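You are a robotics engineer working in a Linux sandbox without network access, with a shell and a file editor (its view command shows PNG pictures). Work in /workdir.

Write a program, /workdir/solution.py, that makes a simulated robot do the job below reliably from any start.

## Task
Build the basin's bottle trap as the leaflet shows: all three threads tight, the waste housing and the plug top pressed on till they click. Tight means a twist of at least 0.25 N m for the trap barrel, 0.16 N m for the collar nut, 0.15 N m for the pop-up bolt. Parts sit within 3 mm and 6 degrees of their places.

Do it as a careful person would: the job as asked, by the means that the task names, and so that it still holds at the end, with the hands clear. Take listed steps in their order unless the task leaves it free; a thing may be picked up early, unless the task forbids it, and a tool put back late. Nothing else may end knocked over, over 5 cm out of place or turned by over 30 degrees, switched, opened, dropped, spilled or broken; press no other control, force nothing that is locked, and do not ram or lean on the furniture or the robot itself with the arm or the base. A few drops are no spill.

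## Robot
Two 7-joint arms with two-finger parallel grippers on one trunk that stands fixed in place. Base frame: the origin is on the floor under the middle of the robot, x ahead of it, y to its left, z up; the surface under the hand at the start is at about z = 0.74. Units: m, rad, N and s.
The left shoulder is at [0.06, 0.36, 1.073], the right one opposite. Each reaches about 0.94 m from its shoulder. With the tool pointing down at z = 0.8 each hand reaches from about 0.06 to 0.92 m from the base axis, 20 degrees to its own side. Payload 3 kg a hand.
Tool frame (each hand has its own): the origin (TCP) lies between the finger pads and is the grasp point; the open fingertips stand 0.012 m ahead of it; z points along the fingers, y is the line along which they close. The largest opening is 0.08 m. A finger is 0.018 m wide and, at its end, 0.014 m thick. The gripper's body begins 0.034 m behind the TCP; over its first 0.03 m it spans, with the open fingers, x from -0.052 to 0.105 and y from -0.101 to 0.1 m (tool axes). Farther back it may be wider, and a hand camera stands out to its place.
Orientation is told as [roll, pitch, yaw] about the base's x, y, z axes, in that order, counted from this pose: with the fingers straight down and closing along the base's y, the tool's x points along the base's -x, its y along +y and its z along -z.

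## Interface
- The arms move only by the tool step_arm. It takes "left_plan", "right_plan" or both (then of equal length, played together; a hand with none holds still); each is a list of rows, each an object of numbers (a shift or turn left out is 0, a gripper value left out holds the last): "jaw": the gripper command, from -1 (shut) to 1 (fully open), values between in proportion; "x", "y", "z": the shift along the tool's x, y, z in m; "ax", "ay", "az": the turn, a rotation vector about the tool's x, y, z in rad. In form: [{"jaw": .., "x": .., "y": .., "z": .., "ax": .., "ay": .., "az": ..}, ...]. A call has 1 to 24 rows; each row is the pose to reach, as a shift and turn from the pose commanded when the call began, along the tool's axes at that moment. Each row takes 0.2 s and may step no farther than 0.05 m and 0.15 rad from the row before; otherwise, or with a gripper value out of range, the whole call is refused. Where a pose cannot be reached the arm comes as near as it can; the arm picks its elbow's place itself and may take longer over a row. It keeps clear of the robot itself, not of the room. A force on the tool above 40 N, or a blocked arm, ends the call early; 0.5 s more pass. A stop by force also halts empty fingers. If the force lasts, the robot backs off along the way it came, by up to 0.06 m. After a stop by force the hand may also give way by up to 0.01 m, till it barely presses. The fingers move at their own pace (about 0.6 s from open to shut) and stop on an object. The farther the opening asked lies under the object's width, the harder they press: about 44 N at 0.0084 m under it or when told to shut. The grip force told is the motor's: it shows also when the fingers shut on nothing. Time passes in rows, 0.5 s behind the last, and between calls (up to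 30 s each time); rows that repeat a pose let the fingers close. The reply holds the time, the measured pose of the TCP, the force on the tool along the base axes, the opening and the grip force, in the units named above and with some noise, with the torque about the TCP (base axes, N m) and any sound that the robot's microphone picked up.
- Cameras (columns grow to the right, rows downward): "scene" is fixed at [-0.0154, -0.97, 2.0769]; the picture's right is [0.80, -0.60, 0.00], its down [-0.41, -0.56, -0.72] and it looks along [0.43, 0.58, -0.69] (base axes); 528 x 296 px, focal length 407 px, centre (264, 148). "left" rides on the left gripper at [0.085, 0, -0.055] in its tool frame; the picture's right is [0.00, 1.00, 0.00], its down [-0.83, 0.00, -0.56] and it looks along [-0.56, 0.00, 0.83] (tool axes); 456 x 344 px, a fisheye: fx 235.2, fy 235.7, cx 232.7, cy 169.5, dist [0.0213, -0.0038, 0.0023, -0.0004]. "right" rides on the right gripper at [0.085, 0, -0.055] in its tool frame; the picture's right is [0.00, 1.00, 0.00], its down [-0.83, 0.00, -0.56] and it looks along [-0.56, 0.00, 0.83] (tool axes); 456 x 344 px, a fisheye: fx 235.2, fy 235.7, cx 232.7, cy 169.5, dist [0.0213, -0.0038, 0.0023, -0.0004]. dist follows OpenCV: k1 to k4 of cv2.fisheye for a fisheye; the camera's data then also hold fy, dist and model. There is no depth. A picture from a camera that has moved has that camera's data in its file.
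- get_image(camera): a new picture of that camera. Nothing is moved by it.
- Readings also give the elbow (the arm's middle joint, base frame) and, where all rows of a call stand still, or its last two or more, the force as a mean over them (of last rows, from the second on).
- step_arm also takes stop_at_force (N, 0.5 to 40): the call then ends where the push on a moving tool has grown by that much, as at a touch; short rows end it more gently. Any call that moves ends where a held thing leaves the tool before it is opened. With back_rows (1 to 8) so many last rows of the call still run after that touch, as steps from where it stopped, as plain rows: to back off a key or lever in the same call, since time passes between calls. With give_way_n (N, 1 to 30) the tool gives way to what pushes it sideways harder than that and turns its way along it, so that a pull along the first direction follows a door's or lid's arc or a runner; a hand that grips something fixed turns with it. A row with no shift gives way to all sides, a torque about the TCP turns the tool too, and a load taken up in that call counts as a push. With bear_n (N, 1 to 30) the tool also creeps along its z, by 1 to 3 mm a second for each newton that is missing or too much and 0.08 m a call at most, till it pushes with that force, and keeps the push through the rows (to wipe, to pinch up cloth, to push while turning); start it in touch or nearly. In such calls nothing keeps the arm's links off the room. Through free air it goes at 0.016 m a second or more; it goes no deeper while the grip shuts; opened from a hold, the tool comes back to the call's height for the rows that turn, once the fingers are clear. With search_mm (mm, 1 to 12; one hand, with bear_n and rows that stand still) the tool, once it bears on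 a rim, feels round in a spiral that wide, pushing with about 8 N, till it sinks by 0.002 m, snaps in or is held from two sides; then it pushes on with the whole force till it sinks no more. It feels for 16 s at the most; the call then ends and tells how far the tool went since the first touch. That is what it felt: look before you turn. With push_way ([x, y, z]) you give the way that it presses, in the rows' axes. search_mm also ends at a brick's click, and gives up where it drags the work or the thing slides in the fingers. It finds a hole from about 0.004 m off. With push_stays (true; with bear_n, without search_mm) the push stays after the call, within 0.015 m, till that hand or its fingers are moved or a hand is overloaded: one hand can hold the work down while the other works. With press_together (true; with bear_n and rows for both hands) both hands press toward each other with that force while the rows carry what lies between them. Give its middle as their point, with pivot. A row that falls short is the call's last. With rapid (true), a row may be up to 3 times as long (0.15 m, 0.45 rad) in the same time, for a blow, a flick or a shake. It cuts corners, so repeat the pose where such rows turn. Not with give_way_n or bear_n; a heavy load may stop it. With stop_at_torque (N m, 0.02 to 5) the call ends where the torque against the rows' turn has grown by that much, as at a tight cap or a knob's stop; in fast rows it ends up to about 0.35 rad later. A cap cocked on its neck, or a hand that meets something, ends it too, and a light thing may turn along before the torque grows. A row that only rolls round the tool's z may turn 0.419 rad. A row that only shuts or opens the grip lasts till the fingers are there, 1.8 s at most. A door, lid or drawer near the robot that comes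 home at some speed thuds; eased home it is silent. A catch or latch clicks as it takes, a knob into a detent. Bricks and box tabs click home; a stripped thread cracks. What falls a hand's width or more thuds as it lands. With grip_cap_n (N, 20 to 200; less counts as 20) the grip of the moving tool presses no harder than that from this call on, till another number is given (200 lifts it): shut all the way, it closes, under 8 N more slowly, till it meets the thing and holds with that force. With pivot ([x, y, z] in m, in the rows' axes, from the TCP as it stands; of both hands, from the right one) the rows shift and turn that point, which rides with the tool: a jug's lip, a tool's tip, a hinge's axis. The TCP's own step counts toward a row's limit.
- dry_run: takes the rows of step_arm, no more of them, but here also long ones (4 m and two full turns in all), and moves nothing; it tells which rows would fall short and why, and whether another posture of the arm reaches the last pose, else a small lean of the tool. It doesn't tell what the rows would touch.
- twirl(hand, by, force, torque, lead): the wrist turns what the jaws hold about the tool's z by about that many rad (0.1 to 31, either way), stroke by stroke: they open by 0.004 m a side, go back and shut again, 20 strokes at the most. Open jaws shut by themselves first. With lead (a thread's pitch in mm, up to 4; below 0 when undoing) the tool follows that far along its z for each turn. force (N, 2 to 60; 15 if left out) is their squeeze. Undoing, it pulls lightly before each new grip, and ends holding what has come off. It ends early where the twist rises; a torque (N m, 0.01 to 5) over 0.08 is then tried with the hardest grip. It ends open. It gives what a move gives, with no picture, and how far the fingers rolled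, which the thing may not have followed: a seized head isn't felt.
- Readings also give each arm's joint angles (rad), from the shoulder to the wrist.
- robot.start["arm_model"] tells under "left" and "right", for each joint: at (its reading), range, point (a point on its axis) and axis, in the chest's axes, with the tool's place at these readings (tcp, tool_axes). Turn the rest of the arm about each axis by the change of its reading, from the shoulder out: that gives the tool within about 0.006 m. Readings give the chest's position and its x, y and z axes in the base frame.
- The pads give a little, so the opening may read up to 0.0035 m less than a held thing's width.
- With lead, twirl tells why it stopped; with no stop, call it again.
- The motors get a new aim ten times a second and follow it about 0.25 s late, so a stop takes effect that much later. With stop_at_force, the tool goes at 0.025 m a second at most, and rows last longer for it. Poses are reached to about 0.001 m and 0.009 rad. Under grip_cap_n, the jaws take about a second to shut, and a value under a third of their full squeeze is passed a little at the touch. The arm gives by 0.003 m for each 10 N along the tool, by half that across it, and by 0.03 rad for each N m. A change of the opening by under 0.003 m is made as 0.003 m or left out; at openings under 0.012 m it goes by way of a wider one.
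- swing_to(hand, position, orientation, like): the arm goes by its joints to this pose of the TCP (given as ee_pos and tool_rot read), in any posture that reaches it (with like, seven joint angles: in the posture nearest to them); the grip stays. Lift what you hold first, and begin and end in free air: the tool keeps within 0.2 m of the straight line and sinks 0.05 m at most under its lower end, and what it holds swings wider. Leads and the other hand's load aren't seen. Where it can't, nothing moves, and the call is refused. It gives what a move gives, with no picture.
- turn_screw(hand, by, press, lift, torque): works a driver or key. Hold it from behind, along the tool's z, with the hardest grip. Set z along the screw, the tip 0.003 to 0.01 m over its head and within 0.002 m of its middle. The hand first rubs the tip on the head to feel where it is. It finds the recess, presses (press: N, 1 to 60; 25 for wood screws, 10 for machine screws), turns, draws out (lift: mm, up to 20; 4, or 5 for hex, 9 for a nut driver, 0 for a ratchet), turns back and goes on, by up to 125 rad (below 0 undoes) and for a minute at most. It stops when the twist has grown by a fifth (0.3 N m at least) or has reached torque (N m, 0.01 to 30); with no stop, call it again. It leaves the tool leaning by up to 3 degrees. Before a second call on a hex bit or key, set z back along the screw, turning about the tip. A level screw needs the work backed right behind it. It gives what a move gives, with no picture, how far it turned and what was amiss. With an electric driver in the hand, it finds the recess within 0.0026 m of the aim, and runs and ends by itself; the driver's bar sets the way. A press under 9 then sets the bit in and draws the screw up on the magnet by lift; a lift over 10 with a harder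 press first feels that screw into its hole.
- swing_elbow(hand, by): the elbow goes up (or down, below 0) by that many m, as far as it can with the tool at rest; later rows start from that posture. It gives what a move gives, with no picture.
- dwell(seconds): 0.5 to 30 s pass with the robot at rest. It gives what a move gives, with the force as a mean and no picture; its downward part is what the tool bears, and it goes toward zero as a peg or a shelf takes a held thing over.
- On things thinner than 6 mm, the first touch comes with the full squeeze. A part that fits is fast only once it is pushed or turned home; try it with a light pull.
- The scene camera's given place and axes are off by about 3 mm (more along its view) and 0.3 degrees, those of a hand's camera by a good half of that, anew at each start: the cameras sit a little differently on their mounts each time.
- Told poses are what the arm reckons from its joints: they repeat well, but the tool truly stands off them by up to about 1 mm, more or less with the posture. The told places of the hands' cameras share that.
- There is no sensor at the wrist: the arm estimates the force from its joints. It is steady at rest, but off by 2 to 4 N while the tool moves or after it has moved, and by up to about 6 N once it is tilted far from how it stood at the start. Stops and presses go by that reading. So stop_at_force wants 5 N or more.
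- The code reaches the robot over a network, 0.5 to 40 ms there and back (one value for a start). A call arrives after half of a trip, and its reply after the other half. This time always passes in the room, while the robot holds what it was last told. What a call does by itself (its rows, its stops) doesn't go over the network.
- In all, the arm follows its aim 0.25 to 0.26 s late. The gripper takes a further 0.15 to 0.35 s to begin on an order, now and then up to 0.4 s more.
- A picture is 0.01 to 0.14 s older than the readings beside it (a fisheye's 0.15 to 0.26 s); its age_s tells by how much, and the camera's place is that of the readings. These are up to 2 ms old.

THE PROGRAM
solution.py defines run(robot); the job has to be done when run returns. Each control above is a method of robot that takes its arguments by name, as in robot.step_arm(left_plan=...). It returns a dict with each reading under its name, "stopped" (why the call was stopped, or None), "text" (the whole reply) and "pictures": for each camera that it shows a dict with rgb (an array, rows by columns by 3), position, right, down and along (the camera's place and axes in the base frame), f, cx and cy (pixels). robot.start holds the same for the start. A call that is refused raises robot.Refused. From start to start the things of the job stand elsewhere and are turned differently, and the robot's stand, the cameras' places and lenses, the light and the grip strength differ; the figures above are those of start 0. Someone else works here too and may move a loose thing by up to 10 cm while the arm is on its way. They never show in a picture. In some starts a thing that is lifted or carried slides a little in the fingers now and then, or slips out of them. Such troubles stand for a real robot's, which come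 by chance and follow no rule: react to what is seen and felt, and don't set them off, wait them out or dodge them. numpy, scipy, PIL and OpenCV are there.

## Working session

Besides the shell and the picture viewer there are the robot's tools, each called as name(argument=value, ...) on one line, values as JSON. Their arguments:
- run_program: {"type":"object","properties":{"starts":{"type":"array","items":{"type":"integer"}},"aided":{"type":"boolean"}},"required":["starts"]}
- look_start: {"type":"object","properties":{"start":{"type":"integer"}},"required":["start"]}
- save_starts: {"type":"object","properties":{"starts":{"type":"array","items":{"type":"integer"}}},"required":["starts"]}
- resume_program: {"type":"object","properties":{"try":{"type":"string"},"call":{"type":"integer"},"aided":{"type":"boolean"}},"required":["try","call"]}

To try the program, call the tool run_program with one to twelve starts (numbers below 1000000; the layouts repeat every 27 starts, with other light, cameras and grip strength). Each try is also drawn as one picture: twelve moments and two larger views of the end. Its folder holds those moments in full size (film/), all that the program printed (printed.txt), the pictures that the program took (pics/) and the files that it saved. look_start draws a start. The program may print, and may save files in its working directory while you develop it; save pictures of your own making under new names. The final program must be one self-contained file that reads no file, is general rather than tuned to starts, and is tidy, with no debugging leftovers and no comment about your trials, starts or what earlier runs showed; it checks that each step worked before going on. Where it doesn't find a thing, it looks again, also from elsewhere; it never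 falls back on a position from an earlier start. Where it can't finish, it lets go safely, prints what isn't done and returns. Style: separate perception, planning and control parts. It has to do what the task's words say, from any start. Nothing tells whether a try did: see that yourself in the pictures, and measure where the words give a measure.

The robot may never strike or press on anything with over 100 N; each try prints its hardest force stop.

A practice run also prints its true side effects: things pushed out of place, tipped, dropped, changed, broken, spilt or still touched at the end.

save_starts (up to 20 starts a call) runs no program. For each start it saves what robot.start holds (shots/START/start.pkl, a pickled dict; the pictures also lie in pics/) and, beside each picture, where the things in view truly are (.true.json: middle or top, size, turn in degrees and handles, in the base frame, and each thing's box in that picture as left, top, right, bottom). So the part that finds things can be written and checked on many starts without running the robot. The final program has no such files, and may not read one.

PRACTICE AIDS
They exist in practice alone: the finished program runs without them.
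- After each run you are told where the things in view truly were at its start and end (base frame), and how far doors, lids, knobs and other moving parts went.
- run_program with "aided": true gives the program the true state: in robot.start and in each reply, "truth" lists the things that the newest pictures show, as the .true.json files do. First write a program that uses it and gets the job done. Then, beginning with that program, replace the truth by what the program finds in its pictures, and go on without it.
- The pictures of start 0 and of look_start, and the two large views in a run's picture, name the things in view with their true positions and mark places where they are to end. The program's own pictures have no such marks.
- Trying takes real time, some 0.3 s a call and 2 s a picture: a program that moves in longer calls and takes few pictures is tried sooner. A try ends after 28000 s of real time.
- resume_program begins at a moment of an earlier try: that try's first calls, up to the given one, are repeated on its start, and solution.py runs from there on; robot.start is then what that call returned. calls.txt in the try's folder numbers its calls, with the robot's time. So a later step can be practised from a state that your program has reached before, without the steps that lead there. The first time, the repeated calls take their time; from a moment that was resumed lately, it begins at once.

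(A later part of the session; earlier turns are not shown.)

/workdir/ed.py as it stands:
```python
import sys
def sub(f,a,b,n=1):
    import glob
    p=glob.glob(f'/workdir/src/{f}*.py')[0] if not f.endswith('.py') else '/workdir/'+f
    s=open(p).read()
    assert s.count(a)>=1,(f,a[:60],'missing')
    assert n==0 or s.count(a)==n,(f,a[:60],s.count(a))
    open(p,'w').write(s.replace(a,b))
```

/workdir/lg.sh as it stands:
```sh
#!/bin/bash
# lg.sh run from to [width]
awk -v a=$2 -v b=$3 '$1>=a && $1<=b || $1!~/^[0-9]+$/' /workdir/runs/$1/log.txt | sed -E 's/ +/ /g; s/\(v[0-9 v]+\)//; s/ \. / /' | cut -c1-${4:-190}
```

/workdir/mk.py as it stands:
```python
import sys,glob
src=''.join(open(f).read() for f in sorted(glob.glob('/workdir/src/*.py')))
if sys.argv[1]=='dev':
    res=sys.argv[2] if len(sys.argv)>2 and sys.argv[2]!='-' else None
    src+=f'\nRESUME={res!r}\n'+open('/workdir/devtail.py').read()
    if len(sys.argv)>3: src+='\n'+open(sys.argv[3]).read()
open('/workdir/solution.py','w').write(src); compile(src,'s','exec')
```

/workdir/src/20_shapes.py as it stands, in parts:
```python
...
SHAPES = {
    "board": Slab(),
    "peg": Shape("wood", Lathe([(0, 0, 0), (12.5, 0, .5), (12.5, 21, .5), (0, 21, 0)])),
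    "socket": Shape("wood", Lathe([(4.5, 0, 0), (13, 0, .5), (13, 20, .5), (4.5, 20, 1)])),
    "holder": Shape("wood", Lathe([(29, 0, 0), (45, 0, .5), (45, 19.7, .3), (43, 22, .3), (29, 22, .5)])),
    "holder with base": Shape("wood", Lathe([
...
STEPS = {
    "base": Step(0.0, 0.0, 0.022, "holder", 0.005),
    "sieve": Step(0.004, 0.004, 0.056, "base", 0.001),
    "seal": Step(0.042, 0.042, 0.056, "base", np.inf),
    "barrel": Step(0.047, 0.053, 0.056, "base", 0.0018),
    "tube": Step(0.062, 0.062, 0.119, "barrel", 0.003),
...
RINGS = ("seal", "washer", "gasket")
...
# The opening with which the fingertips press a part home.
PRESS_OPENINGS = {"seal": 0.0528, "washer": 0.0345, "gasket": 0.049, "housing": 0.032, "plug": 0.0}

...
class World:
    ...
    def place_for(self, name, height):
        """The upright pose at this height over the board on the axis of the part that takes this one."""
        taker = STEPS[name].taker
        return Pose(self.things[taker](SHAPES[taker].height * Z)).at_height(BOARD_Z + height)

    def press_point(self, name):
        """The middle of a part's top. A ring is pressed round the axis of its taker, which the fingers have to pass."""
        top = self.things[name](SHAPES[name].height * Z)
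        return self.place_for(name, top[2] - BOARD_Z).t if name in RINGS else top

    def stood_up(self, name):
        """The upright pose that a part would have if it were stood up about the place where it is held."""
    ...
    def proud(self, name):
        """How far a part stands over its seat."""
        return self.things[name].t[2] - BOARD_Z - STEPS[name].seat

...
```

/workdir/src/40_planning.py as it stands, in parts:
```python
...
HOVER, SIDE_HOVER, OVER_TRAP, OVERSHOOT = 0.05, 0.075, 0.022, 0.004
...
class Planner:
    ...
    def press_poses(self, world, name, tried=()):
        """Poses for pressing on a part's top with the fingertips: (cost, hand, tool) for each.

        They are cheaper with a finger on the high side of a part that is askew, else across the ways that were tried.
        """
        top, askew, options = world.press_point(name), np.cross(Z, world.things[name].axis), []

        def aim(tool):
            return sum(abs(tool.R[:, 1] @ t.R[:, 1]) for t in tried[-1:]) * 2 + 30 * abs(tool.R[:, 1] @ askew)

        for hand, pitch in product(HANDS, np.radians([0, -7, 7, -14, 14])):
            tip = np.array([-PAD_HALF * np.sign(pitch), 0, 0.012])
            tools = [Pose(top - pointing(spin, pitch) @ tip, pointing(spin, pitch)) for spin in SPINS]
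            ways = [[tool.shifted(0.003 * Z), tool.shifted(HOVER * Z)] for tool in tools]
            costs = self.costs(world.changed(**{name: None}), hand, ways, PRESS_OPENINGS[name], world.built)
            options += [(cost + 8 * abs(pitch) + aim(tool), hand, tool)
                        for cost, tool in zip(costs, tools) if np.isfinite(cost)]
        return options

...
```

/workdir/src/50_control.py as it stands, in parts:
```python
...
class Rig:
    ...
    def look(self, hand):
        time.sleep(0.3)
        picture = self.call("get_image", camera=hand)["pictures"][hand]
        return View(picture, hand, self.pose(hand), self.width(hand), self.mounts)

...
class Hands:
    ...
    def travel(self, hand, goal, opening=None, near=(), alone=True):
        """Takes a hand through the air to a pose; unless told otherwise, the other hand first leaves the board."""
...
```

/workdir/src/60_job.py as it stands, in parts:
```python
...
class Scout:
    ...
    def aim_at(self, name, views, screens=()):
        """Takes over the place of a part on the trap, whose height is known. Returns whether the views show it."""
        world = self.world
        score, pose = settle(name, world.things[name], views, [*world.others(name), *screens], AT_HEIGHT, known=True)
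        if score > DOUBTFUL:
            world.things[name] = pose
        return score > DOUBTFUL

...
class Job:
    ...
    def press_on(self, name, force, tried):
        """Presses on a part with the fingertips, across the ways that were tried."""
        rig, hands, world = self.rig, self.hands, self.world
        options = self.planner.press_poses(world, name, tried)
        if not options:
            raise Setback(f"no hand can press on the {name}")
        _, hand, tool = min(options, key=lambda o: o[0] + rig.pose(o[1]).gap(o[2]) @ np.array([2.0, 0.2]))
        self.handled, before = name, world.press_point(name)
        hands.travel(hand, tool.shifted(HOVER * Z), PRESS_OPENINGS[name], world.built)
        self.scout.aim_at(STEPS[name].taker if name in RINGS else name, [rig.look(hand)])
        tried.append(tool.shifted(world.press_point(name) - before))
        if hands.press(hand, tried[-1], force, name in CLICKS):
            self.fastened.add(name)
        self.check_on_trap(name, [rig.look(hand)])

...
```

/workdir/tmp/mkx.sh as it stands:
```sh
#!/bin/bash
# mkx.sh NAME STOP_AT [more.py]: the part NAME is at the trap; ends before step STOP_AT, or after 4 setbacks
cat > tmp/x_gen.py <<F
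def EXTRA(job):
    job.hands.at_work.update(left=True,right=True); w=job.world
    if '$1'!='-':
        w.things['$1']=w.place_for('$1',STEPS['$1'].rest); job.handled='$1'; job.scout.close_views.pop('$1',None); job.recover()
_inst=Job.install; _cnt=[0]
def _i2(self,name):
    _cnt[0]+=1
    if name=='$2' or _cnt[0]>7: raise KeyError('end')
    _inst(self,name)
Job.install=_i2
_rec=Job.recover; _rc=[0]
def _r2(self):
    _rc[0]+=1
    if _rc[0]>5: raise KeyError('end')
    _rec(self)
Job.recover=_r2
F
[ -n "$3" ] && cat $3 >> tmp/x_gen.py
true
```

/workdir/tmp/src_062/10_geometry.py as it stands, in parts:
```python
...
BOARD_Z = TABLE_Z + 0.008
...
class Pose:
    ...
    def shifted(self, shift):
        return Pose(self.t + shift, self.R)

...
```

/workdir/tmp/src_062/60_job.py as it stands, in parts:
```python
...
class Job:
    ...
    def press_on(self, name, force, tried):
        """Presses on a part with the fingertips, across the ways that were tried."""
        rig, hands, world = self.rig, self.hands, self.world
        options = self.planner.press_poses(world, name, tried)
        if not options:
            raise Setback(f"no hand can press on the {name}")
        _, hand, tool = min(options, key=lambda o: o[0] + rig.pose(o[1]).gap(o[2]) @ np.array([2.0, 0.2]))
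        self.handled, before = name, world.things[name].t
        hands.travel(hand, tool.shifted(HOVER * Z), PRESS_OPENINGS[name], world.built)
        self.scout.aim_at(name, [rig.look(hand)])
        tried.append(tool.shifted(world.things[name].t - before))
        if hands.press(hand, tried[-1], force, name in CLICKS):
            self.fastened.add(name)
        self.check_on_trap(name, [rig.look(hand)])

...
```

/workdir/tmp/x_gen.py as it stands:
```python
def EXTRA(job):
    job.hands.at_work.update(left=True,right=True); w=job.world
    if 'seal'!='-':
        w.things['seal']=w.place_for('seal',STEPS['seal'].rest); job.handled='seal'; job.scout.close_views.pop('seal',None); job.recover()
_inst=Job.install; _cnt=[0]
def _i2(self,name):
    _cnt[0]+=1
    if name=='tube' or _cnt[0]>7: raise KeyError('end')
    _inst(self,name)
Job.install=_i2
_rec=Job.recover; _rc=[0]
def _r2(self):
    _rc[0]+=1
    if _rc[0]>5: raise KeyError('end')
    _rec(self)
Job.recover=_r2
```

```bash
cd /workdir && ./lg.sh 067_start447 105 260 170 | grep -v 'travel\|_leave\|look_at\|swing\|strains' | cut -c1-190 | head -90
```

```text
 105 218 recover
 105 218 relocate seal <789.2 -30.7 790.0 t0.0 x0>
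 116 228 fit_on_trap seal  -> (0.6307 <790.2 -31.4 797.8 t13.3 x0>) mid[0.7904, -0.0319, 0.8001] TRUTH [0.79, -0.031, 0.8] t13 y-102.0 cpu3
 116 228 ===== seal real163 cpu4
 116 228 press_on seal 8 ()
 120 234 aim_at base  -> True <790.6 -30.7 747.9 t0.5 x-0>TRUTH [0.79, -0.03, 0.776] t0 y-90.0 
 120 234 press right <797.5 -26.7 815.5 t173.0 x-150> 8 False
 124 240 feel right <797.5 -26.7 803.5 t173.0 x-150> 0.003 -> <797.8 -25.9 821.0 t173.0 x-150> at<797.8 -25.9 821.0 t173.0 x-150> F[-0.4, -0.7, 1.8] 
 125 241 push right 0.0025 -> None z0.8207 F[-1.0, -0.6, 4.5] 
 126 242 push right 0.0025 -> None z0.8170 F[-1.0, 0.6, 3.7] 
 127 244 push right 0.0025 -> None z0.8166 F[-2.0, -0.8, 7.1] 
 128 245 push right 0.0025 -> None z0.8166 F[-2.6, -1.0, 10.0] 
 129 246 push right -0.012 -> None z0.8224 F[-1.0, -0.2, 0.4] 
 135 252 fit_on_trap seal  -> (0.7055 <790.7 -30.9 797.6 t14.3 x-0>) mid[0.7913, -0.0307, 0.7999] TRUTH [0.79, -0.031, 0.8] t14 y-97.0 
 135 252 press_on seal 11 (<797.5 -26.7 815.5 t173.0 x-150>)
 139 258 aim_at base  -> True <791.8 -32.4 748.0 t0.3 x-0>TRUTH [0.79, -0.031, 0.776] t0 y-89.0 
 139 258 press right <790.2 -25.2 815.2 t173.0 x105> 11 False
 144 266 feel right <790.2 -25.2 803.2 t173.0 x105> 0.003 -> <790.1 -25.3 808.3 t173.4 x105> at<790.1 -25.3 808.3 t173.4 x105> F[-1.0, -1.2, 2.7] 
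 145 267 push right 0.0025 -> None z0.8082 F[-1.6, -1.5, 5.9] 
 146 268 push right 0.0025 -> None z0.8080 F[-2.0, -1.6, 9.4] 
 147 270 push right 0.0025 -> None z0.8080 F[-1.1, -1.3, 13.0] 
 148 271 push right -0.0095 -> None z0.8091 F[-0.6, -1.6, 1.8] 
 154 278 fit_on_trap seal  -> (0.5864 <790.8 -31.1 789.8 t0.2 x0>) mid[0.7908, -0.0311, 0.7922] TRUTH [0.789, -0.031, 0.792] t0 y-98.0 
 154 278 ===== barrel real237 cpu7
 154 278 inspect barrel
 162 291 refit barrel <738.8 249.5 778.1 t93.0 x80>  -> (0.5554 <738.7 248.9 777.8 t93.0 x80>) mid[0.7771, 0.2592, 0.7731] TRUTH [0.778, 0.259, 0.772] t93 y80.0 
 162 291 refit barrel <739.1 249.0 777.2 t92.6 x80>  -> (0.5554 <738.7 248.9 777.8 t93.0 x80>) mid[0.7771, 0.2592, 0.7731] TRUTH [0.778, 0.259, 0.772] t93 y80.0 
 162 291 refit barrel <739.1 249.0 777.2 t93.0 x-100>  -> (0.5044 <738.8 249.0 777.8 t92.9 x-101>) mid[0.7708, 0.2255, 0.773] TRUTH [0.778, 0.259, 0.772] t93 y80.0 
 162 291 refit barrel <739.1 248.9 777.2 t92.7 x-102>  -> (0.5361 <739.1 248.9 777.2 t92.7 x-102>) mid[0.7711, 0.2265, 0.7688] TRUTH [0.778, 0.259, 0.772] t93 y80.0 
 162 291 refit barrel <739.1 248.9 777.2 t93.0 x78>  -> (0.5552 <738.7 249.0 777.8 t93.0 x80>) mid[0.7771, 0.2592, 0.7731] TRUTH [0.778, 0.259, 0.772] t93 y80.0 
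 162 291 refit barrel <806.5 233.8 770.8 t83.5 x78>  -> (0.2405 <804.0 235.0 776.4 t83.4 x77>) mid[0.7731, 0.2604, 0.7769] TRUTH [0.778, 0.259, 0.772] t93 y80.0 
 162 291 refit barrel <806.5 233.8 770.8 t93.0 x-103>  -> (0.1693 <805.6 237.8 778.1 t93.0 x-101>) mid[0.7671, 0.2279, 0.7733] TRUTH [0.778, 0.259, 0.772] t93 y80.0 
 162 291 refit barrel <739.1 249.0 777.2 t92.6 x80>  -> (0.5544 <738.7 249.0 777.8 t93.0 x80>) mid[0.7771, 0.2592, 0.7731] TRUTH [0.778, 0.259, 0.772] t93 y80.0 
 162 291 refit barrel <739.1 249.0 777.2 t93.0 x-100>  -> (0.5041 <738.8 249.0 777.8 t92.9 x-101>) mid[0.7708, 0.2255, 0.773] TRUTH [0.778, 0.259, 0.772] t93 y80.0 
 162 291 refit barrel <739.1 249.0 777.2 t92.7 x80>  -> (0.5551 <738.7 248.9 777.8 t93.0 x80>) mid[0.7771, 0.2592, 0.7731] TRUTH [0.778, 0.259, 0.772] t93 y80.0 
 162 291 refit barrel <739.1 249.0 777.2 t93.0 x-100>  -> (0.5043 <738.8 249.0 777.8 t92.9 x-101>) mid[0.7708, 0.2255, 0.773] TRUTH [0.778, 0.259, 0.772] t93 y80.0 
 162 291 refit barrel <739.1 248.9 777.2 t92.7 x-102>  -> (0.5347 <739.1 248.9 777.2 t92.6 x-102>) mid[0.7711, 0.2265, 0.7688] TRUTH [0.778, 0.259, 0.772] t93 y80.0 
 162 291 refit barrel <739.1 248.9 777.2 t93.0 x78>  -> (0.5552 <738.7 249.0 777.8 t93.0 x80>) mid[0.7771, 0.2592, 0.7731] TRUTH [0.778, 0.259, 0.772] t93 y80.0 
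 162 291 search barrel  [0.7491, 0.2178] [0.7991, 0.2678] -> (0.5554 <738.7 248.9 777.8 t93.0 x80>) mid[0.7771, 0.2592, 0.7731] TRUTH [0.778, 0.259, 0.772] t93 y80.0 cpu2
 162 291 refit barrel <738.7 248.9 777.8 t93.0 x80>  -> (0.5551 <738.7 248.9 777.8 t93.0 x80>) mid[0.7771, 0.2592, 0.7731] TRUTH [0.778, 0.259, 0.772] t93 y80.0 
 162 291 refit barrel <738.7 248.9 777.8 t93.0 x-100>  -> (0.504 <738.8 249.0 777.8 t92.9 x-101>) mid[0.7708, 0.2255, 0.773] TRUTH [0.778, 0.259, 0.772] t93 y80.0 
 162 291 to_trap barrel -> Carry(2.0 left G<-0.8 2.9 69.5 t90.0 x-75>w0.04) 
 166 326 refit barrel <738.7 248.9 778.0 t93.0 x80>  -> (0.6034 <739.6 248.6 778.0 t93.0 x80>) mid[0.7779, 0.259, 0.7733] TRUTH [0.778, 0.259, 0.772] t93 y80.0 
 169 328 refit barrel <739.6 248.6 778.0 t93.0 x80>  -> (0.6128 <739.4 248.6 777.9 t93.0 x80>) mid[0.7777, 0.259, 0.7731] TRUTH [0.778, 0.259, 0.772] t93 y80.0 
 169 328 take left barrel G<-0.8 2.9 69.5 t90.0 x-75>w0.04
 172 335 feel left <807.7 235.5 777.3 t173.7 x-11> -> <807.4 234.9 777.7 t173.9 x-11> at<807.4 234.9 777.7 t173.9 x-11> F[0.0, 0.7, 0.7] 
 174 338 grip left 0.04 200 -> None w0.0387 f34.1 
 176 340 fit_held barrel <-69.5 0.0 3.0 t90.0 x-90>  -> (0.3091 <-69.3 0.1 2.8 t89.9 x-90>) d[0.0002, 0.0001, -0.0002] a0.001 mid[0.7777, 0.259, 0.8036] TRUTH [0.777, 0.2
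 176 340 hold_as left <-69.3 0.1 2.8 t89.9 x-90>
 176 340 put_on left barrel [24]
 182 348 fit_held barrel <-69.3 0.1 2.8 t89.9 x-90>  -> (0.3069 <-69.4 0.2 2.2 t89.5 x-90>) d[-0.0001, 0.0001, -0.0005] a0.007 mid[0.7918, -0.0147, 0.8682] TRUTH [0.792, 
 182 348 hold_as left <-69.4 0.2 2.2 t89.5 x-90>
 182 348 fit_slid barrel <-69.3 0.1 2.8 t89.9 x-90>  -> (0.4107 <-73.0 0.5 -0.5 t87.2 x-91>) d[-0.0037, 0.0004, -0.0033] a0.048 mid[0.7906, -0.0153, 0.8644] TRUTH [0.792,
 182 348 fit_slid barrel <-69.3 0.1 2.8 t89.9 x-90>  -> (0.4107 <-73.0 0.5 -0.5 t87.2 x-91>) d[-0.0037, 0.0004, -0.0033] a0.048 mid[0.7906, -0.0153, 0.8644] TRUTH [0.792,
 182 348 fit_held barrel <-69.3 0.1 2.8 t89.9 x-90>  -> (0.3069 <-69.4 0.2 2.2 t89.5 x-90>) d[-0.0001, 0.0001, -0.0005] a0.007 mid[0.7918, -0.0147, 0.8682] TRUTH [0.792, 
 182 348 aim_at base  ((barrel <792.4 -32.8 831.7 t0.3 x65>) (barrel <791.4 -32.3 832.3 t0.6 x90>)) -> False <791.8 -32.4 748.0 t0.3 x-0>TRUTH [0.79, -0.031, 0.776] t0 y-
 182 348 lower left <789.4 -33.1 870.4 t89.5 x-153> 0.003 0.0018
 183 355 feel left <789.4 -33.1 876.4 t89.5 x-153> -> <789.6 -32.8 876.3 t89.7 x-128> at<789.6 -32.8 876.3 t89.7 x-128> F[2.4, 0.4, 0.8] 
 185 358 feel left <789.4 -33.1 866.4 t89.5 x-153> 0.003 -> <789.8 -32.9 873.5 t89.4 x-149> at<789.8 -32.9 873.5 t89.4 x-149> F[2.3, 1.0, 0.9] 
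 185 358 sink left <789.4 -33.1 870.4 t89.5 x-153> 0.006 0.004 -> 0.003099 
 187 359 feel left <790.7 -33.1 876.4 t89.5 x-153> -> <790.2 -32.9 875.8 t89.2 x-159> at<790.2 -32.9 875.8 t89.2 x-159> F[3.3, 0.1, 0.0] 
 191 364 feel left <790.7 -33.1 866.4 t89.5 x-153> 0.003 -> <791.3 -33.3 873.8 t89.2 x-154> at<791.3 -33.3 873.8 t89.2 x-154> F[1.8, 1.4, 2.2] 
 191 364 sink left <790.7 -33.1 870.4 t89.5 x-153> 0.006 0.004 -> 0.003399 
 193 365 feel left <788.1 -33.1 876.4 t89.5 x-153> -> <788.0 -32.9 877.0 t89.7 x-153> at<788.0 -32.9 877.0 t89.7 x-153> F[2.3, 0.4, -1.9] 
 196 369 feel left <788.1 -33.1 866.4 t89.5 x-153> 0.003 -> <788.5 -32.2 871.4 t89.1 x178> at<788.5 -32.2 871.4 t89.1 x178> F[2.7, -0.3, 1.9] 
 196 369 sink left <788.1 -33.1 870.4 t89.5 x-153> 0.006 0.004 -> 0.0009991 
 196 369 let_go left 0.049
 204 378 fit_on_trap barrel  -> (0.6226 <789.3 -30.7 800.3 t0.8 x84>) mid[0.7914, -0.013, 0.8362] TRUTH [0.791, -0.013, 0.837] t0 y85.0 cpu4
 213 397 fit_on_trap barrel  -> (0.5861 <789.2 -30.8 800.2 t0.9 x85>) mid[0.7911, -0.013, 0.836] TRUTH [0.791, -0.013, 0.837] t0 y85.0 cpu7
 213 397 PRINT While fitting the barrel: the barrel does not sit right on the trap
 213 397 recover
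 213 397 relocate barrel <789.2 -30.8 801.0 t0.9 x85>
 222 412 fit_on_trap barrel  -> (0.6065 <790.7 -30.5 801.5 t0.3 x88>) mid[0.7914, -0.013, 0.8375] TRUTH [0.791, -0.013, 0.837] t0 y85.0 cpu4
 222 412 ===== barrel real418 cpu61
 222 412 turn_part barrel 20.73
 226 424 aim_at barrel  -> True <790.7 -30.5 800.8 t0.2 x86>TRUTH [0.791, -0.013, 0.837] t0 y85.0 
 230 429 feel right <790.5 -30.5 873.9 t176.0 x-75> -> <790.5 -29.6 874.9 t176.0 x-75> at<790.5 -29.6 874.9 t176.0 x-75> F[0.4, -1.2, 3.1] 
 232 431 wind barrel (2.207 right <0.1 -0.2 73.1 t176.0 x-75> 2.749) 20.73
 233 432 grip right 0.04 30 -> None w0.0393 f29.9 
 234 433 push right 0.006 -> None z0.8732 F[-1.8, -2.3, 11.3] 
 236 439 push right -0.006025 -> None z0.8727 F[-0.8, -1.7, 1.9] 
 241 448 grip right 0.04 30 -> None w0.0387 f31.0 
 242 449 push right 0.006 -> None z0.8729 F[-3.1, -2.2, 9.1] 
 244 456 push right -0.006 -> None z0.8725 F[-1.0, -0.5, 1.8] 
 248 463 grip right 0.04 30 -> None w0.0393 f30.4 
 249 464 push right 0.006 -> None z0.8726 F[-2.0, -1.2, 9.8] 
 251 470 push right -0.006 -> None z0.8717 F[-1.0, -0.2, 1.5] 
 256 480 grip right 0.04 30 -> None w0.039 f29.9 
 257 481 push right 0.006 -> None z0.8709 F[-2.4, -0.9, 10.2] 
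 259 487 push right -0.006 -> None z0.8704 F[0.2, -0.8, 1.6] 
```

```bash
cd /workdir && cat > tmp/ed_068.py <<'E'
import sys; sys.path.insert(0,'/workdir')
from ed import sub
sub('20','''    def press_point(self, name):
        """The middle of a part's top. A ring is pressed round the axis of its taker, which the fingers have to pass."""
        top = self.things[name](SHAPES[name].height * Z)
        return self.place_for(name, top[2] - BOARD_Z).t if name in RINGS else top

''','')
sub('40','''        They are cheaper with a finger on the high side of a part that is askew, else across the ways that were tried.
        """
        top, askew, options = world.press_point(name), np.cross(Z, world.things[name].axis), []

        def aim(tool):
            return sum(abs(tool.R[:, 1] @ t.R[:, 1]) for t in tried[-1:]) * 2 + 30 * abs(tool.R[:, 1] @ askew)
''','''        They are cheaper across the ways that were tried, and with a finger on the high side of a part that is askew;
        but a ring whose low side is down on its seat is best levered home by its two flanks.
        """
        pose, options = world.things[name], []
        top, shunned = pose(SHAPES[name].height * Z), np.cross(Z, pose.axis)
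        if name in RINGS and world.proud(name) - SHAPES[name].radius * np.sin(pose.tilt) < 0.0025:
            shunned = np.cross(Z, shunned)

        def aim(tool):
            return 2 * sum(abs(tool.R[:, 1] @ t.R[:, 1]) for t in tried) + 16 * abs(tool.R[:, 1] @ shunned)
''')
sub('60','''        self.handled, before = name, world.press_point(name)
        hands.travel(hand, tool.shifted(HOVER * Z), PRESS_OPENINGS[name], world.built)
        self.scout.aim_at(STEPS[name].taker if name in RINGS else name, [rig.look(hand)])
        tried.append(tool.shifted(world.press_point(name) - before))
''','''        self.handled, before = name, world.things[name].t
        hands.travel(hand, tool.shifted(HOVER * Z), PRESS_OPENINGS[name], world.built)
        self.scout.aim_at(name, [rig.look(hand)])
        tried.append(tool.shifted(world.things[name].t - before))
''')
sub('20','"seal": 0.0528','"seal": 0.0535')
E
python tmp/ed_068.py; tmp/mkx.sh seal barrel; python mk.py dev /workdir/runs/064_start447/state105.pkl tmp/x_gen.py
```

```text
(no output)
```

resume_program(try="064_start447", call=138, aided=true)

```text
start 447: the program ran to its end; ended at 315 s after 73 calls; force stops 0; side effects: none; picture: runs/068_start447/film.png
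truly, at the start (base frame, m): hair sieve middle [0.691, 0.213, 0.777], turned -33.0 degrees; base seal middle [0.722, 0.105, 0.759], turned -90.0 degrees; dip tube middle [0.838, 0.041, 0.797], turned -164.0 degrees; tube washer middle [0.881, 0.222, 0.751], turned -136.0 degrees; waste gasket middle [0.722, -0.255, 0.76], turned -90.0 degrees; strainer flange middle [0.692, 0.004, 0.757], turned -118.0 degrees; trap barrel middle [0.778, 0.259, 0.772], turned 80.0 degrees; collar nut middle [0.775, -0.343, 0.758], turned 89.0 degrees; waste housing middle [0.819, -0.135, 0.769], turned 123.0 degrees; pop-up bolt middle [0.685, -0.091, 0.759], turned 30.0 degrees; plug top middle [0.858, -0.388, 0.758], turned 122.0 degrees; trap base middle [0.79, -0.03, 0.776], turned -90.0 degrees
truly, at the end (base frame, m): hair sieve middle [0.79, -0.03, 0.781], turned -94.0 degrees; base seal middle [0.791, -0.03, 0.792], turned -95.0 degrees; dip tube middle [0.701, 0.283, 0.797], turned -164.0 degrees; tube washer middle [0.881, 0.222, 0.751], turned -136.0 degrees; waste gasket middle [0.722, -0.255, 0.76], turned -90.0 degrees; strainer flange middle [0.692, 0.004, 0.757], turned -118.0 degrees; trap barrel middle [0.778, 0.259, 0.772], turned 80.0 degrees; collar nut middle [0.775, -0.343, 0.758], turned 89.0 degrees; waste housing middle [0.819, -0.135, 0.769], turned 123.0 degrees; pop-up bolt middle [0.685, -0.097, 0.759], turned -88.0 degrees; plug top middle [0.858, -0.388, 0.758], turned 122.0 degrees; trap base middle [0.791, -0.03, 0.776], turned -91.0 degrees; grey draining board middle [0.79, -0.03, 0.755], turned -90.0 degrees; bottle trap leaflet middle [1.067, -0.135, 0.873], turned -92.0 degrees; green draining board middle [0.99, 0.034, 0.602], turned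 180.0 degrees; face disc middle [0.682, -0.028, 0.43], turned 180.0 degrees
Traceback (most recent call last):
  File "solution.py", line 2924, in run
    if name not in job.done: job.attempt(lambda:job.build_up_to(name),f'fitting the {name}')
                             ~~~~~~~~~~~^^^^^^^^^^^^^^^^^^^^^^^^^^^^^^^^^^^^^^^^^^^^^^^^^^^^
  File "solution.py", line 2391, in attempt
    return action()
  File "solution.py", line 2924, in <lambda>
    if name not in job.done: job.attempt(lambda:job.build_up_to(name),f'fitting the {name}')
                                                ~~~~~~~~~~~~~~~^^^^^^
  File "solution.py", line 2381, in build_up_to
    self.install(name)
    ~~~~~~~~~~~~^^^^^^
  File "solution.py", line 2938, in _i2
    if name=='barrel' or _cnt[0]>7: raise KeyError('end')
                                    ^^^^^^^^^^^^^^^^^^^^^
KeyError: 'end'
```

```bash
cd /workdir && ./lg.sh 068_start447 105 260 170 | grep -v 'travel\|_leave\|look_at\|swing\|strains' | cut -c1-190 | head -60
```

```text
 105 218 recover
 105 218 relocate seal <789.2 -30.7 790.0 t0.0 x0>
 116 227 fit_on_trap seal  -> (0.5775 <790.0 -32.1 797.7 t12.8 x0>) mid[0.7903, -0.0325, 0.8001] TRUTH [0.79, -0.031, 0.8] t13 y-102.0 cpu3
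 116 227 ===== seal real13 cpu3
 116 227 press_on seal 8 ()
 120 237 aim_at seal  -> True <790.5 -31.5 797.6 t12.7 x0>TRUTH [0.79, -0.031, 0.8] t13 y-102.0 
 120 237 press right <791.0 -32.4 814.3 t180.0 x-60> 8 False
 124 243 feel right <791.0 -32.4 802.3 t180.0 x-60> 0.003 -> <790.9 -31.9 816.8 t179.9 x-60> at<790.9 -31.9 816.8 t179.9 x-60> F[-1.0, 0.2, 2.4] 
 125 244 push right 0.0025 -> None z0.8167 F[-2.3, -0.2, 6.7] 
 126 245 push right 0.0025 -> None z0.8167 F[-2.8, -0.3, 10.0] 
 127 246 push right -0.007 -> None z0.8186 F[-1.4, -0.1, 1.1] 
 133 253 fit_on_trap seal  -> (0.75 <790.3 -31.4 796.4 t13.6 x0>) mid[0.7905, -0.0319, 0.7988] TRUTH [0.79, -0.031, 0.8] t13 y-101.0 
 133 253 press_on seal 11 (<791.0 -32.4 814.3 t180.0 x-60>)
 137 260 aim_at seal  -> True <790.0 -30.9 796.3 t13.5 x0>TRUTH [0.79, -0.031, 0.8] t13 y-101.0 
 137 260 press right <794.2 -38.3 814.0 t173.0 x-60> 11 False
 140 266 feel right <794.2 -38.3 802.0 t173.0 x-60> 0.003 -> <794.2 -38.9 815.6 t172.9 x-60> at<794.2 -38.9 815.6 t172.9 x-60> F[-1.3, -1.7, 1.6] 
 141 267 push right 0.0025 -> None z0.8154 F[-2.4, -2.3, 5.5] 
 142 268 push right 0.0025 -> None z0.8153 F[-3.9, -3.1, 8.3] 
 143 269 push right 0.0025 -> None z0.8151 F[-5.6, -4.1, 11.1] 
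 144 270 push right 0.0025 -> None z0.8150 F[-7.1, -6.2, 15.9] 
 145 271 push right -0.012 -> None z0.8169 F[-1.0, -1.6, 0.4] 
 151 279 fit_on_trap seal  -> (0.7264 <791.1 -30.9 797.0 t14.5 x0>) mid[0.7914, -0.0315, 0.7993] TRUTH [0.791, -0.03, 0.8] t13 y-101.0 
 151 279 press_on seal 14 (<791.0 -32.4 814.3 t180.0 x-60> <794.2 -38.3 814.0 t173.0 x-60>)
 155 284 aim_at seal  -> True <791.6 -31.0 796.9 t14.7 x0>TRUTH [0.791, -0.03, 0.8] t13 y-101.0 
 155 284 press right <798.6 -28.3 814.6 t173.0 x30> 14 False
 160 290 feel right <798.6 -28.3 802.6 t173.0 x30> 0.003 -> <799.3 -27.9 822.0 t173.0 x30> at<799.3 -27.9 822.0 t173.0 x30> F[-0.3, -0.3, 1.6] 
 161 291 push right 0.0025 -> None z0.8218 F[0.3, 0.2, 3.6] 
 162 292 push right 0.0025 -> None z0.8215 F[-1.3, -0.9, 6.9] 
 163 294 push right 0.0025 -> None z0.8209 F[-0.9, -0.9, 9.4] 
 164 295 push right 0.0025 -> None z0.8169 F[-1.8, -0.4, 6.5] 
 165 296 push right 0.0025 -> None z0.8151 F[-3.7, -1.4, 8.8] 
 166 297 push right 0.0025 -> None z0.8149 F[-5.4, -2.0, 13.1] 
 167 298 push right 0.0025 -> None z0.8084 F[-5.1, -0.6, 10.1] 
 168 299 push right 0.0025 -> None z0.8082 F[-6.0, -0.4, 12.7] 
 169 300 push right 0.0025 -> None z0.8081 F[-7.0, -0.8, 16.1] 
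 170 302 push right 0.0025 -> None z0.8079 F[-7.5, -0.7, 21.3] 
 171 303 push right -0.027 -> None z0.8234 F[-0.8, 0.0, 0.5] 
 178 314 fit_on_trap seal  -> (0.5239 <792.3 -31.0 790.1 t0.2 x0>) mid[0.7923, -0.031, 0.7925] TRUTH [0.791, -0.03, 0.792] t0 y-95.0 
 178 314 Traceback (most recent call last):
 File "solution.py", line 2924, in run
 if name not in job.done: job.attempt(lambda:job.build_up_to(name),f'fitting the {name}')
 ~~~~~~~~~~~^^^^^^^^^^^^^^^^^^^^^^^^^^^^^^^^^^^^^^^^^^^^^^^^^^^^
 File "solution.py", line 2391, in attempt
 return action()
 File "solution.py", line 2924, in <lambda>
 if name not in job.done: job.attempt(lambda:job.build_up_to(name),f'fitting the {name}')
 ~~~~~~~~~~~~~~~^^^^^^
 File "solution.py", line 2381, in build_up_to
 self.install(name)
 ~~~~~~~~~~~~^^^^^^
 File "solution.py", line 2938, in _i2
 if name=='barrel' or _cnt[0]>7: raise KeyError('end')
 ^^^^^^^^^^^^^^^^^^^^^
KeyError: 'end'
```

```bash
cd /workdir && cat > tmp/ed_069.py <<'E'
import sys; sys.path.insert(0,'/workdir')
from ed import sub
sub('60','''        while len(tried) < 4 and (self.world.proud(name) > 0.0018 or self.world.things[name].tilt > 0.07):
            self.press_on(name, 8 + 3 * len(tried), tried)''','''        while len(tried) < 6 and (self.world.proud(name) > 0.0018 or self.world.things[name].tilt > 0.07):
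            self.press_on(name, 14 + 2 * len(tried), tried)''')
sub('20','"seal": 0.0535','"seal": 0.053')
E
python tmp/ed_069.py; ./lg.sh 064_start448 106 352 170 | grep -v 'travel\|_leave\|look_at\|swing\|strains' | cut -c1-200 | head -70
```

```text
 106 169 fit_on_trap sieve  -> (0.5321 <740.4 -29.8 751.7 t0.0 x0>) mid[0.7404, -0.0298, 0.7807] TRUTH [0.74, -0.03, 0.781] t0 y-111.0 
 106 169 ===== seal real411 cpu56
 106 169 inspect seal
 106 169 to_trap seal -> Carry(0.0 left G<23.6 13.6 14.0 t180.0 x120>w0.0036) 
 110 177 refit seal <671.7 106.2 758.3 t3.6 x48>  -> (0.7246 <672.7 106.0 756.7 t0.0 x48>) mid[0.6727, 0.106, 0.7591] TRUTH [0.672, 0.105, 0.759] t0 y-90.0 
 113 178 refit seal <672.7 106.0 756.7 t0.0 x48>  -> (0.7581 <672.8 106.0 756.9 t0.0 x48>) mid[0.6728, 0.106, 0.7593] TRUTH [0.672, 0.105, 0.759] t0 y-90.0 
 113 178 take left seal G<23.6 13.6 14.0 t180.0 x120>w0.0036
 116 184 feel left <678.3 132.6 770.9 t180.0 x168> -> 0.0006167 at<677.8 132.5 770.6 t179.7 x168> F[0.1, -1.0, 1.7] 
 118 187 grip left 0.0036 20 -> None w0.0037 f21.0 
 120 189 fit_held seal <0.0 -27.2 14.0 t180.0 x120>  -> (0.7274 <-0.2 -26.9 13.5 t179.6 x120>) d[-0.0002, 0.0003, -0.0005] a0.007 mid[0.6729, 0.1064, 0.7902] TRUTH [0.672
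 120 189 hold_as left <-0.2 -26.9 13.5 t179.6 x120>
 120 189 put_on left seal [24]
 125 196 STOPPED stopped in row 9 (left hand): the held thing left the tool; the commanded pose is now the measured one
 125 196 PRINT While fitting the seal: stopped in row 9 (left hand): the held thing left the tool; the commanded pose is now the measured one
 125 196 recover
 125 196 let_go left 0.023 0.04
 127 199 relocate seal <739.6 -30.3 831.1 t0.1 x61>
 138 216 fit_on_trap seal  -> (0 <741.9 -28.1 792.8 t0.3 x-0>) mid[0.7419, -0.0281, 0.7952] TRUTH [0.75, -0.028, 0.799] t44 y-73.0 cpu2
 138 216 find seal <739.6 -30.3 831.1 t0.1 x61>
 144 225 search seal  [0.6096, -0.1603] [0.8696, 0.0997] -> (0 None) 
 167 248 search seal  [0.5116, -0.4992] [0.9666, 0.4408] -> (0 None) 
 189 269 search seal  [0.5116, -0.4992] [0.9666, 0.4408] -> (0 None) 
 189 269 PRINT While fitting the seal: the seal is not to be seen
 189 269 recover
 189 269 relocate seal None
 199 286 fit_on_trap seal  -> (0.7337 <748.5 -28.2 797.0 t43.9 x-3>) mid[0.7501, -0.0278, 0.7988] TRUTH [0.75, -0.028, 0.799] t44 y-73.0 cpu2
 199 286 ===== seal real568 cpu68
 205 294 fit_on_trap seal  -> (0.4727 <744.2 -33.0 790.5 t31.0 x-3>) mid[0.7446, -0.0319, 0.7925] TRUTH [0.75, -0.028, 0.799] t44 y-73.0 
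 211 304 fit_on_trap seal  -> (0 <741.3 -29.9 789.8 t0.2 x0>) mid[0.7413, -0.0298, 0.7922] TRUTH [0.75, -0.028, 0.799] t44 y-73.0 cpu3
 211 304 inspect seal
 211 304 to_trap seal -> None 
 211 304 move_aside seal
 211 304 inspect seal
 211 304 to_free_spot -> None 
 211 304 to_free_spot -> None 
 211 304 to_free_spot -> None 
 211 304 to_free_spot -> None 
 211 304 PRINT While fitting the seal: no hand has room there
 211 304 recover
 211 304 relocate seal <744.2 -33.0 790.0 t31.0 x-3>
 221 328 fit_on_trap seal  -> (0.7537 <748.6 -28.2 796.9 t43.7 x-3>) mid[0.7503, -0.0278, 0.7986] TRUTH [0.75, -0.028, 0.799] t44 y-73.0 cpu2
 221 328 ===== seal real661 cpu79
 227 336 fit_on_trap seal  -> (0.4731 <744.1 -33.1 790.7 t29.0 x-3>) mid[0.7445, -0.032, 0.7928] TRUTH [0.75, -0.028, 0.799] t44 y-73.0 
 233 345 fit_on_trap seal  -> (0 <740.8 -29.5 790.4 t0.2 x0>) mid[0.7408, -0.0295, 0.7928] TRUTH [0.75, -0.028, 0.799] t44 y-73.0 cpu3
 233 345 inspect seal
 233 345 to_trap seal -> None 
 233 345 move_aside seal
 233 345 inspect seal
 233 345 to_free_spot -> None 
 233 345 to_free_spot -> None 
 233 345 to_free_spot -> None 
 233 345 to_free_spot -> None 
 233 345 PRINT While fitting the seal: no hand has room there
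 233 345 recover
 233 345 relocate seal <744.1 -33.1 790.0 t29.0 x-3>
 243 369 fit_on_trap seal  -> (0.6938 <748.5 -28.3 797.5 t43.6 x-3>) mid[0.7502, -0.028, 0.7992] TRUTH [0.75, -0.028, 0.799] t44 y-73.0 cpu2
 243 369 ===== seal real745 cpu91
 249 377 fit_on_trap seal  -> (0.4381 <743.1 -34.3 788.3 t38.7 x-4>) mid[0.7435, -0.0328, 0.7902] TRUTH [0.75, -0.028, 0.799] t44 y-73.0 
 255 387 fit_on_trap seal  -> (0 <740.9 -29.3 790.5 t0.3 x0>) mid[0.7409, -0.0293, 0.7929] TRUTH [0.75, -0.028, 0.799] t44 y-73.0 cpu3
 255 387 inspect seal
 255 387 to_trap seal -> None 
 255 387 move_aside seal
 255 387 inspect seal
 255 387 to_free_spot -> None 
 255 387 to_free_spot -> None 
 255 387 to_free_spot -> None 
 255 387 to_free_spot -> None 
 255 387 PRINT While fitting the seal: no hand has room there
 255 387 recover
 255 387 relocate seal <743.1 -34.3 788.3 t38.7 x-4>
```

```bash
cd /workdir && cat dv.py | head -60; sed -n 338,352p src/40_planning.py; sed -n 361,378p src/40_planning.py
```

```text
import glob,pickle,numpy as np,cv2
def build(upto='99'):
    return ''.join(open(f).read() for f in sorted(glob.glob('/workdir/src/*.py')) if f.split('/')[-1][:2]<=upto)
exec(compile(build(),'built','exec'))
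TN={'hair sieve':'sieve','base seal':'seal','dip tube':'tube','tube washer':'washer','waste gasket':'gasket','strainer flange':'flange','trap barrel':'barrel','collar nut':'nut','waste housing':'housing','pop-up bolt':'bolt','plug top':'plug','trap base':'base','grey draining board':'holder'}
def rpy2R(r): return Rotation.from_euler('xyz',r).as_matrix()@np.diag([-1.,1,-1])
def tpose(t):
    n=TN[t['name']]; s=SHAPES[n]; c=np.array(t['centre']); y=np.radians(t['yaw'])
    if n=='holder': return Pose([c[0],c[1],BOARD_Z])
    if t['tilt']>60:
        a=heading(y-np.pi/2)*(-1 if n=='bolt' else 1); ti=np.radians(t['tilt']); a=a*np.sin(ti)+Z*np.cos(ti); R=axes_from(a,heading(y))
    else: R=axes_from(Z,heading(y))
    off=s.middle+(0.0175*X if n=='barrel' else 0)
    P=Pose(c-R@off,R)
    if t['tilt']==0 and abs(P.t[2]-BOARD_Z)<0.0012: P.t[2]=BOARD_Z
    return P
def loadrun(run):
    S=pickle.load(open(f'/workdir/runs/{run}/saved.pkl','rb')); mounts={h:Pose() for h in HANDS}; out=[]
    for s in S:
        h=s['cam']
        if h=='scene': continue
        r=s['read']; v=View(s['pic'],h,Pose(r[h+'_ee_pos'],rpy2R(r[h+'_tool_rot'])),r[h+'_width'],mounts)
        v.name=s['name']; v.rgb=s['pic']['rgb']; v.raw={TN[t['name']]:t for t in (s['truth'] or []) if t['name'] in TN}; v.truth={k:tpose(t) for k,t in v.raw.items()}; out.append(v)
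    return out
def draw(v,things,sc=3,crop=None,mask=False,label=''):
    im=np.ascontiguousarray(v.rgb).copy()
    if mask: im[v.open_to<1]=(im[v.open_to<1]*0.7+np.array([60,0,60])).astype(np.uint8)
    im=cv2.resize(im,None,fx=sc,fy=sc,interpolation=cv2.INTER_CUBIC)
    for n,p in things.items():
        c=Contour(v,n,p,things.items())
        for q,w in zip(c.pixels,c.weights):
            cv2.circle(im,tuple(np.rint(((q+0.5)*sc-0.5)*16).astype(int)),16,(255,0,0) if w>0.4 else (255,0,255),-1,cv2.LINE_AA,4)
    if crop is not None:
        c,r=crop; u=((v.project(c)+0.5)*sc).astype(int); r=int(r*sc); im=np.pad(im,((r,r),(r,r),(0,0)))
        u=np.clip(u,0,np.array(im.shape[1::-1])-2*r); im=im[u[1]:u[1]+2*r,u[0]:u[0]+2*r]
    im=np.ascontiguousarray(im[::-1,::-1]); cv2.putText(im,label,(4,16),0,0.55,(255,255,0),2); return im
def sheet(ims,cols,out='/workdir/tmp/a.png'):
    H=max(i.shape[0] for i in ims);W=max(i.shape[1] for i in ims)
    ims=[np.pad(i,((0,H-i.shape[0]),(0,W-i.shape[1]),(0,0))) for i in ims]
    while len(ims)%cols: ims.append(np.zeros_like(ims[0]))
    cv2.imwrite(out,np.vstack([np.hstack(ims[i:i+cols]) for i in range(0,len(ims),cols)])[:,:,::-1])
def load2(run):
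    S=pickle.load(open(f'/workdir/runs/{run}/saved.pkl','rb')); V=loadrun(run)
    for k,(s,v) in enumerate(zip(S,V)):
        v.k=k; v.mounts={h:Pose(*p) for h,p in s['mounts'].items()}; v.things={n:Pose(*p) for n,p in s['things'].items()}; v.built=s['built']; v.read=s['read']
    return V
def wld(v):
    w=World(); w.things=dict(v.things); w.built=list(v.built); w.board=Pose(w.things['holder'].t,turn(Z*(azimuth(w.things['peg'].t-w.things['holder'].t)-np.arctan2(.32,.06)))); return w
def byname(V,*ns): return [next(v for v in V if int(v.name)==n) for n in ns]
def start_of(run):
    return pickle.load(open(sorted(glob.glob(f'/workdir/runs/{run}/state*.pkl'))[0],'rb'))['start']
def fp(x): return f'<{x.t[0]*1000:.1f} {x.t[1]*1000:.1f} {x.t[2]*1000:.1f} t{np.degrees(x.tilt):.1f} x{np.degrees(azimuth(x.R[:,0])):.0f}>'
    def pick_costs(self, world, hand, name, grasps):
        """The cost of going in to each grasp and of lifting the part with it."""
        pose, cost = world.things[name], np.full(len(grasps), np.inf)
        tools = [pose @ grasp.tool for grasp in grasps]
        for opening in {grasp.opening for grasp in grasps}:
            chosen = [i for i, g in enumerate(grasps) if g.opening == opening and tools[i].axis[2] < -0.55]
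            ways = [[tools[i], tools[i].shifted(0.03 * Z), *map(tools[i].backed, (0.005, 0.011, 0.02, HOVER))]
                    for i in chosen]
            near = [name, *world.built] if name in world.built else [name]
            cost[chosen] = self.costs(world.changed(**{name: None}), hand, ways, opening, near)
            own = [i for i in chosen if np.isfinite(cost[i])]
            if own:
                alone = world.changed(**dict.fromkeys(set(world.things) - {name}))
                cost[own] += np.where(self.hand_room(alone, [tools[i] for i in own], opening, near)[0] < 0, np.inf, 0)
        return cost + [grasp.cost + 0.6 * between(tool.axis, -Z) for grasp, tool in zip(grasps, tools)]
    def carry(self, world, name, grasps, targets):
        """The cheapest way for one hand to take a part to one of the targets; None if there is none."""
        best = None
        for hand in HANDS if targets else ():
            picks, kinds = self.pick_costs(world, hand, name, grasps), {}
            for i in np.argsort(picks):
                if not np.isfinite(picks[i]) or len(kinds) >= 10 or (best and picks[i] > best.cost):
                    break
                grasp = grasps[i]
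                kind = (round(grasp.tool.R[2, 0], 2), round(grasp.tool.R[2, 1], 2), round(grasp.tool.t[2], 3),
                        np.sign(np.round(grasp.tool.t @ grasp.tool.R[:, 1], 3)))
                if kind in kinds:
                    continue
                kinds[kind] = puts = self.put_costs(world, hand, name, grasp, targets)
                if np.isfinite(puts.min()) and (best is None or picks[i] + puts.min() < best.cost):
                    best = Carry(picks[i] + puts.min(), hand, grasp, targets)
        return best
```

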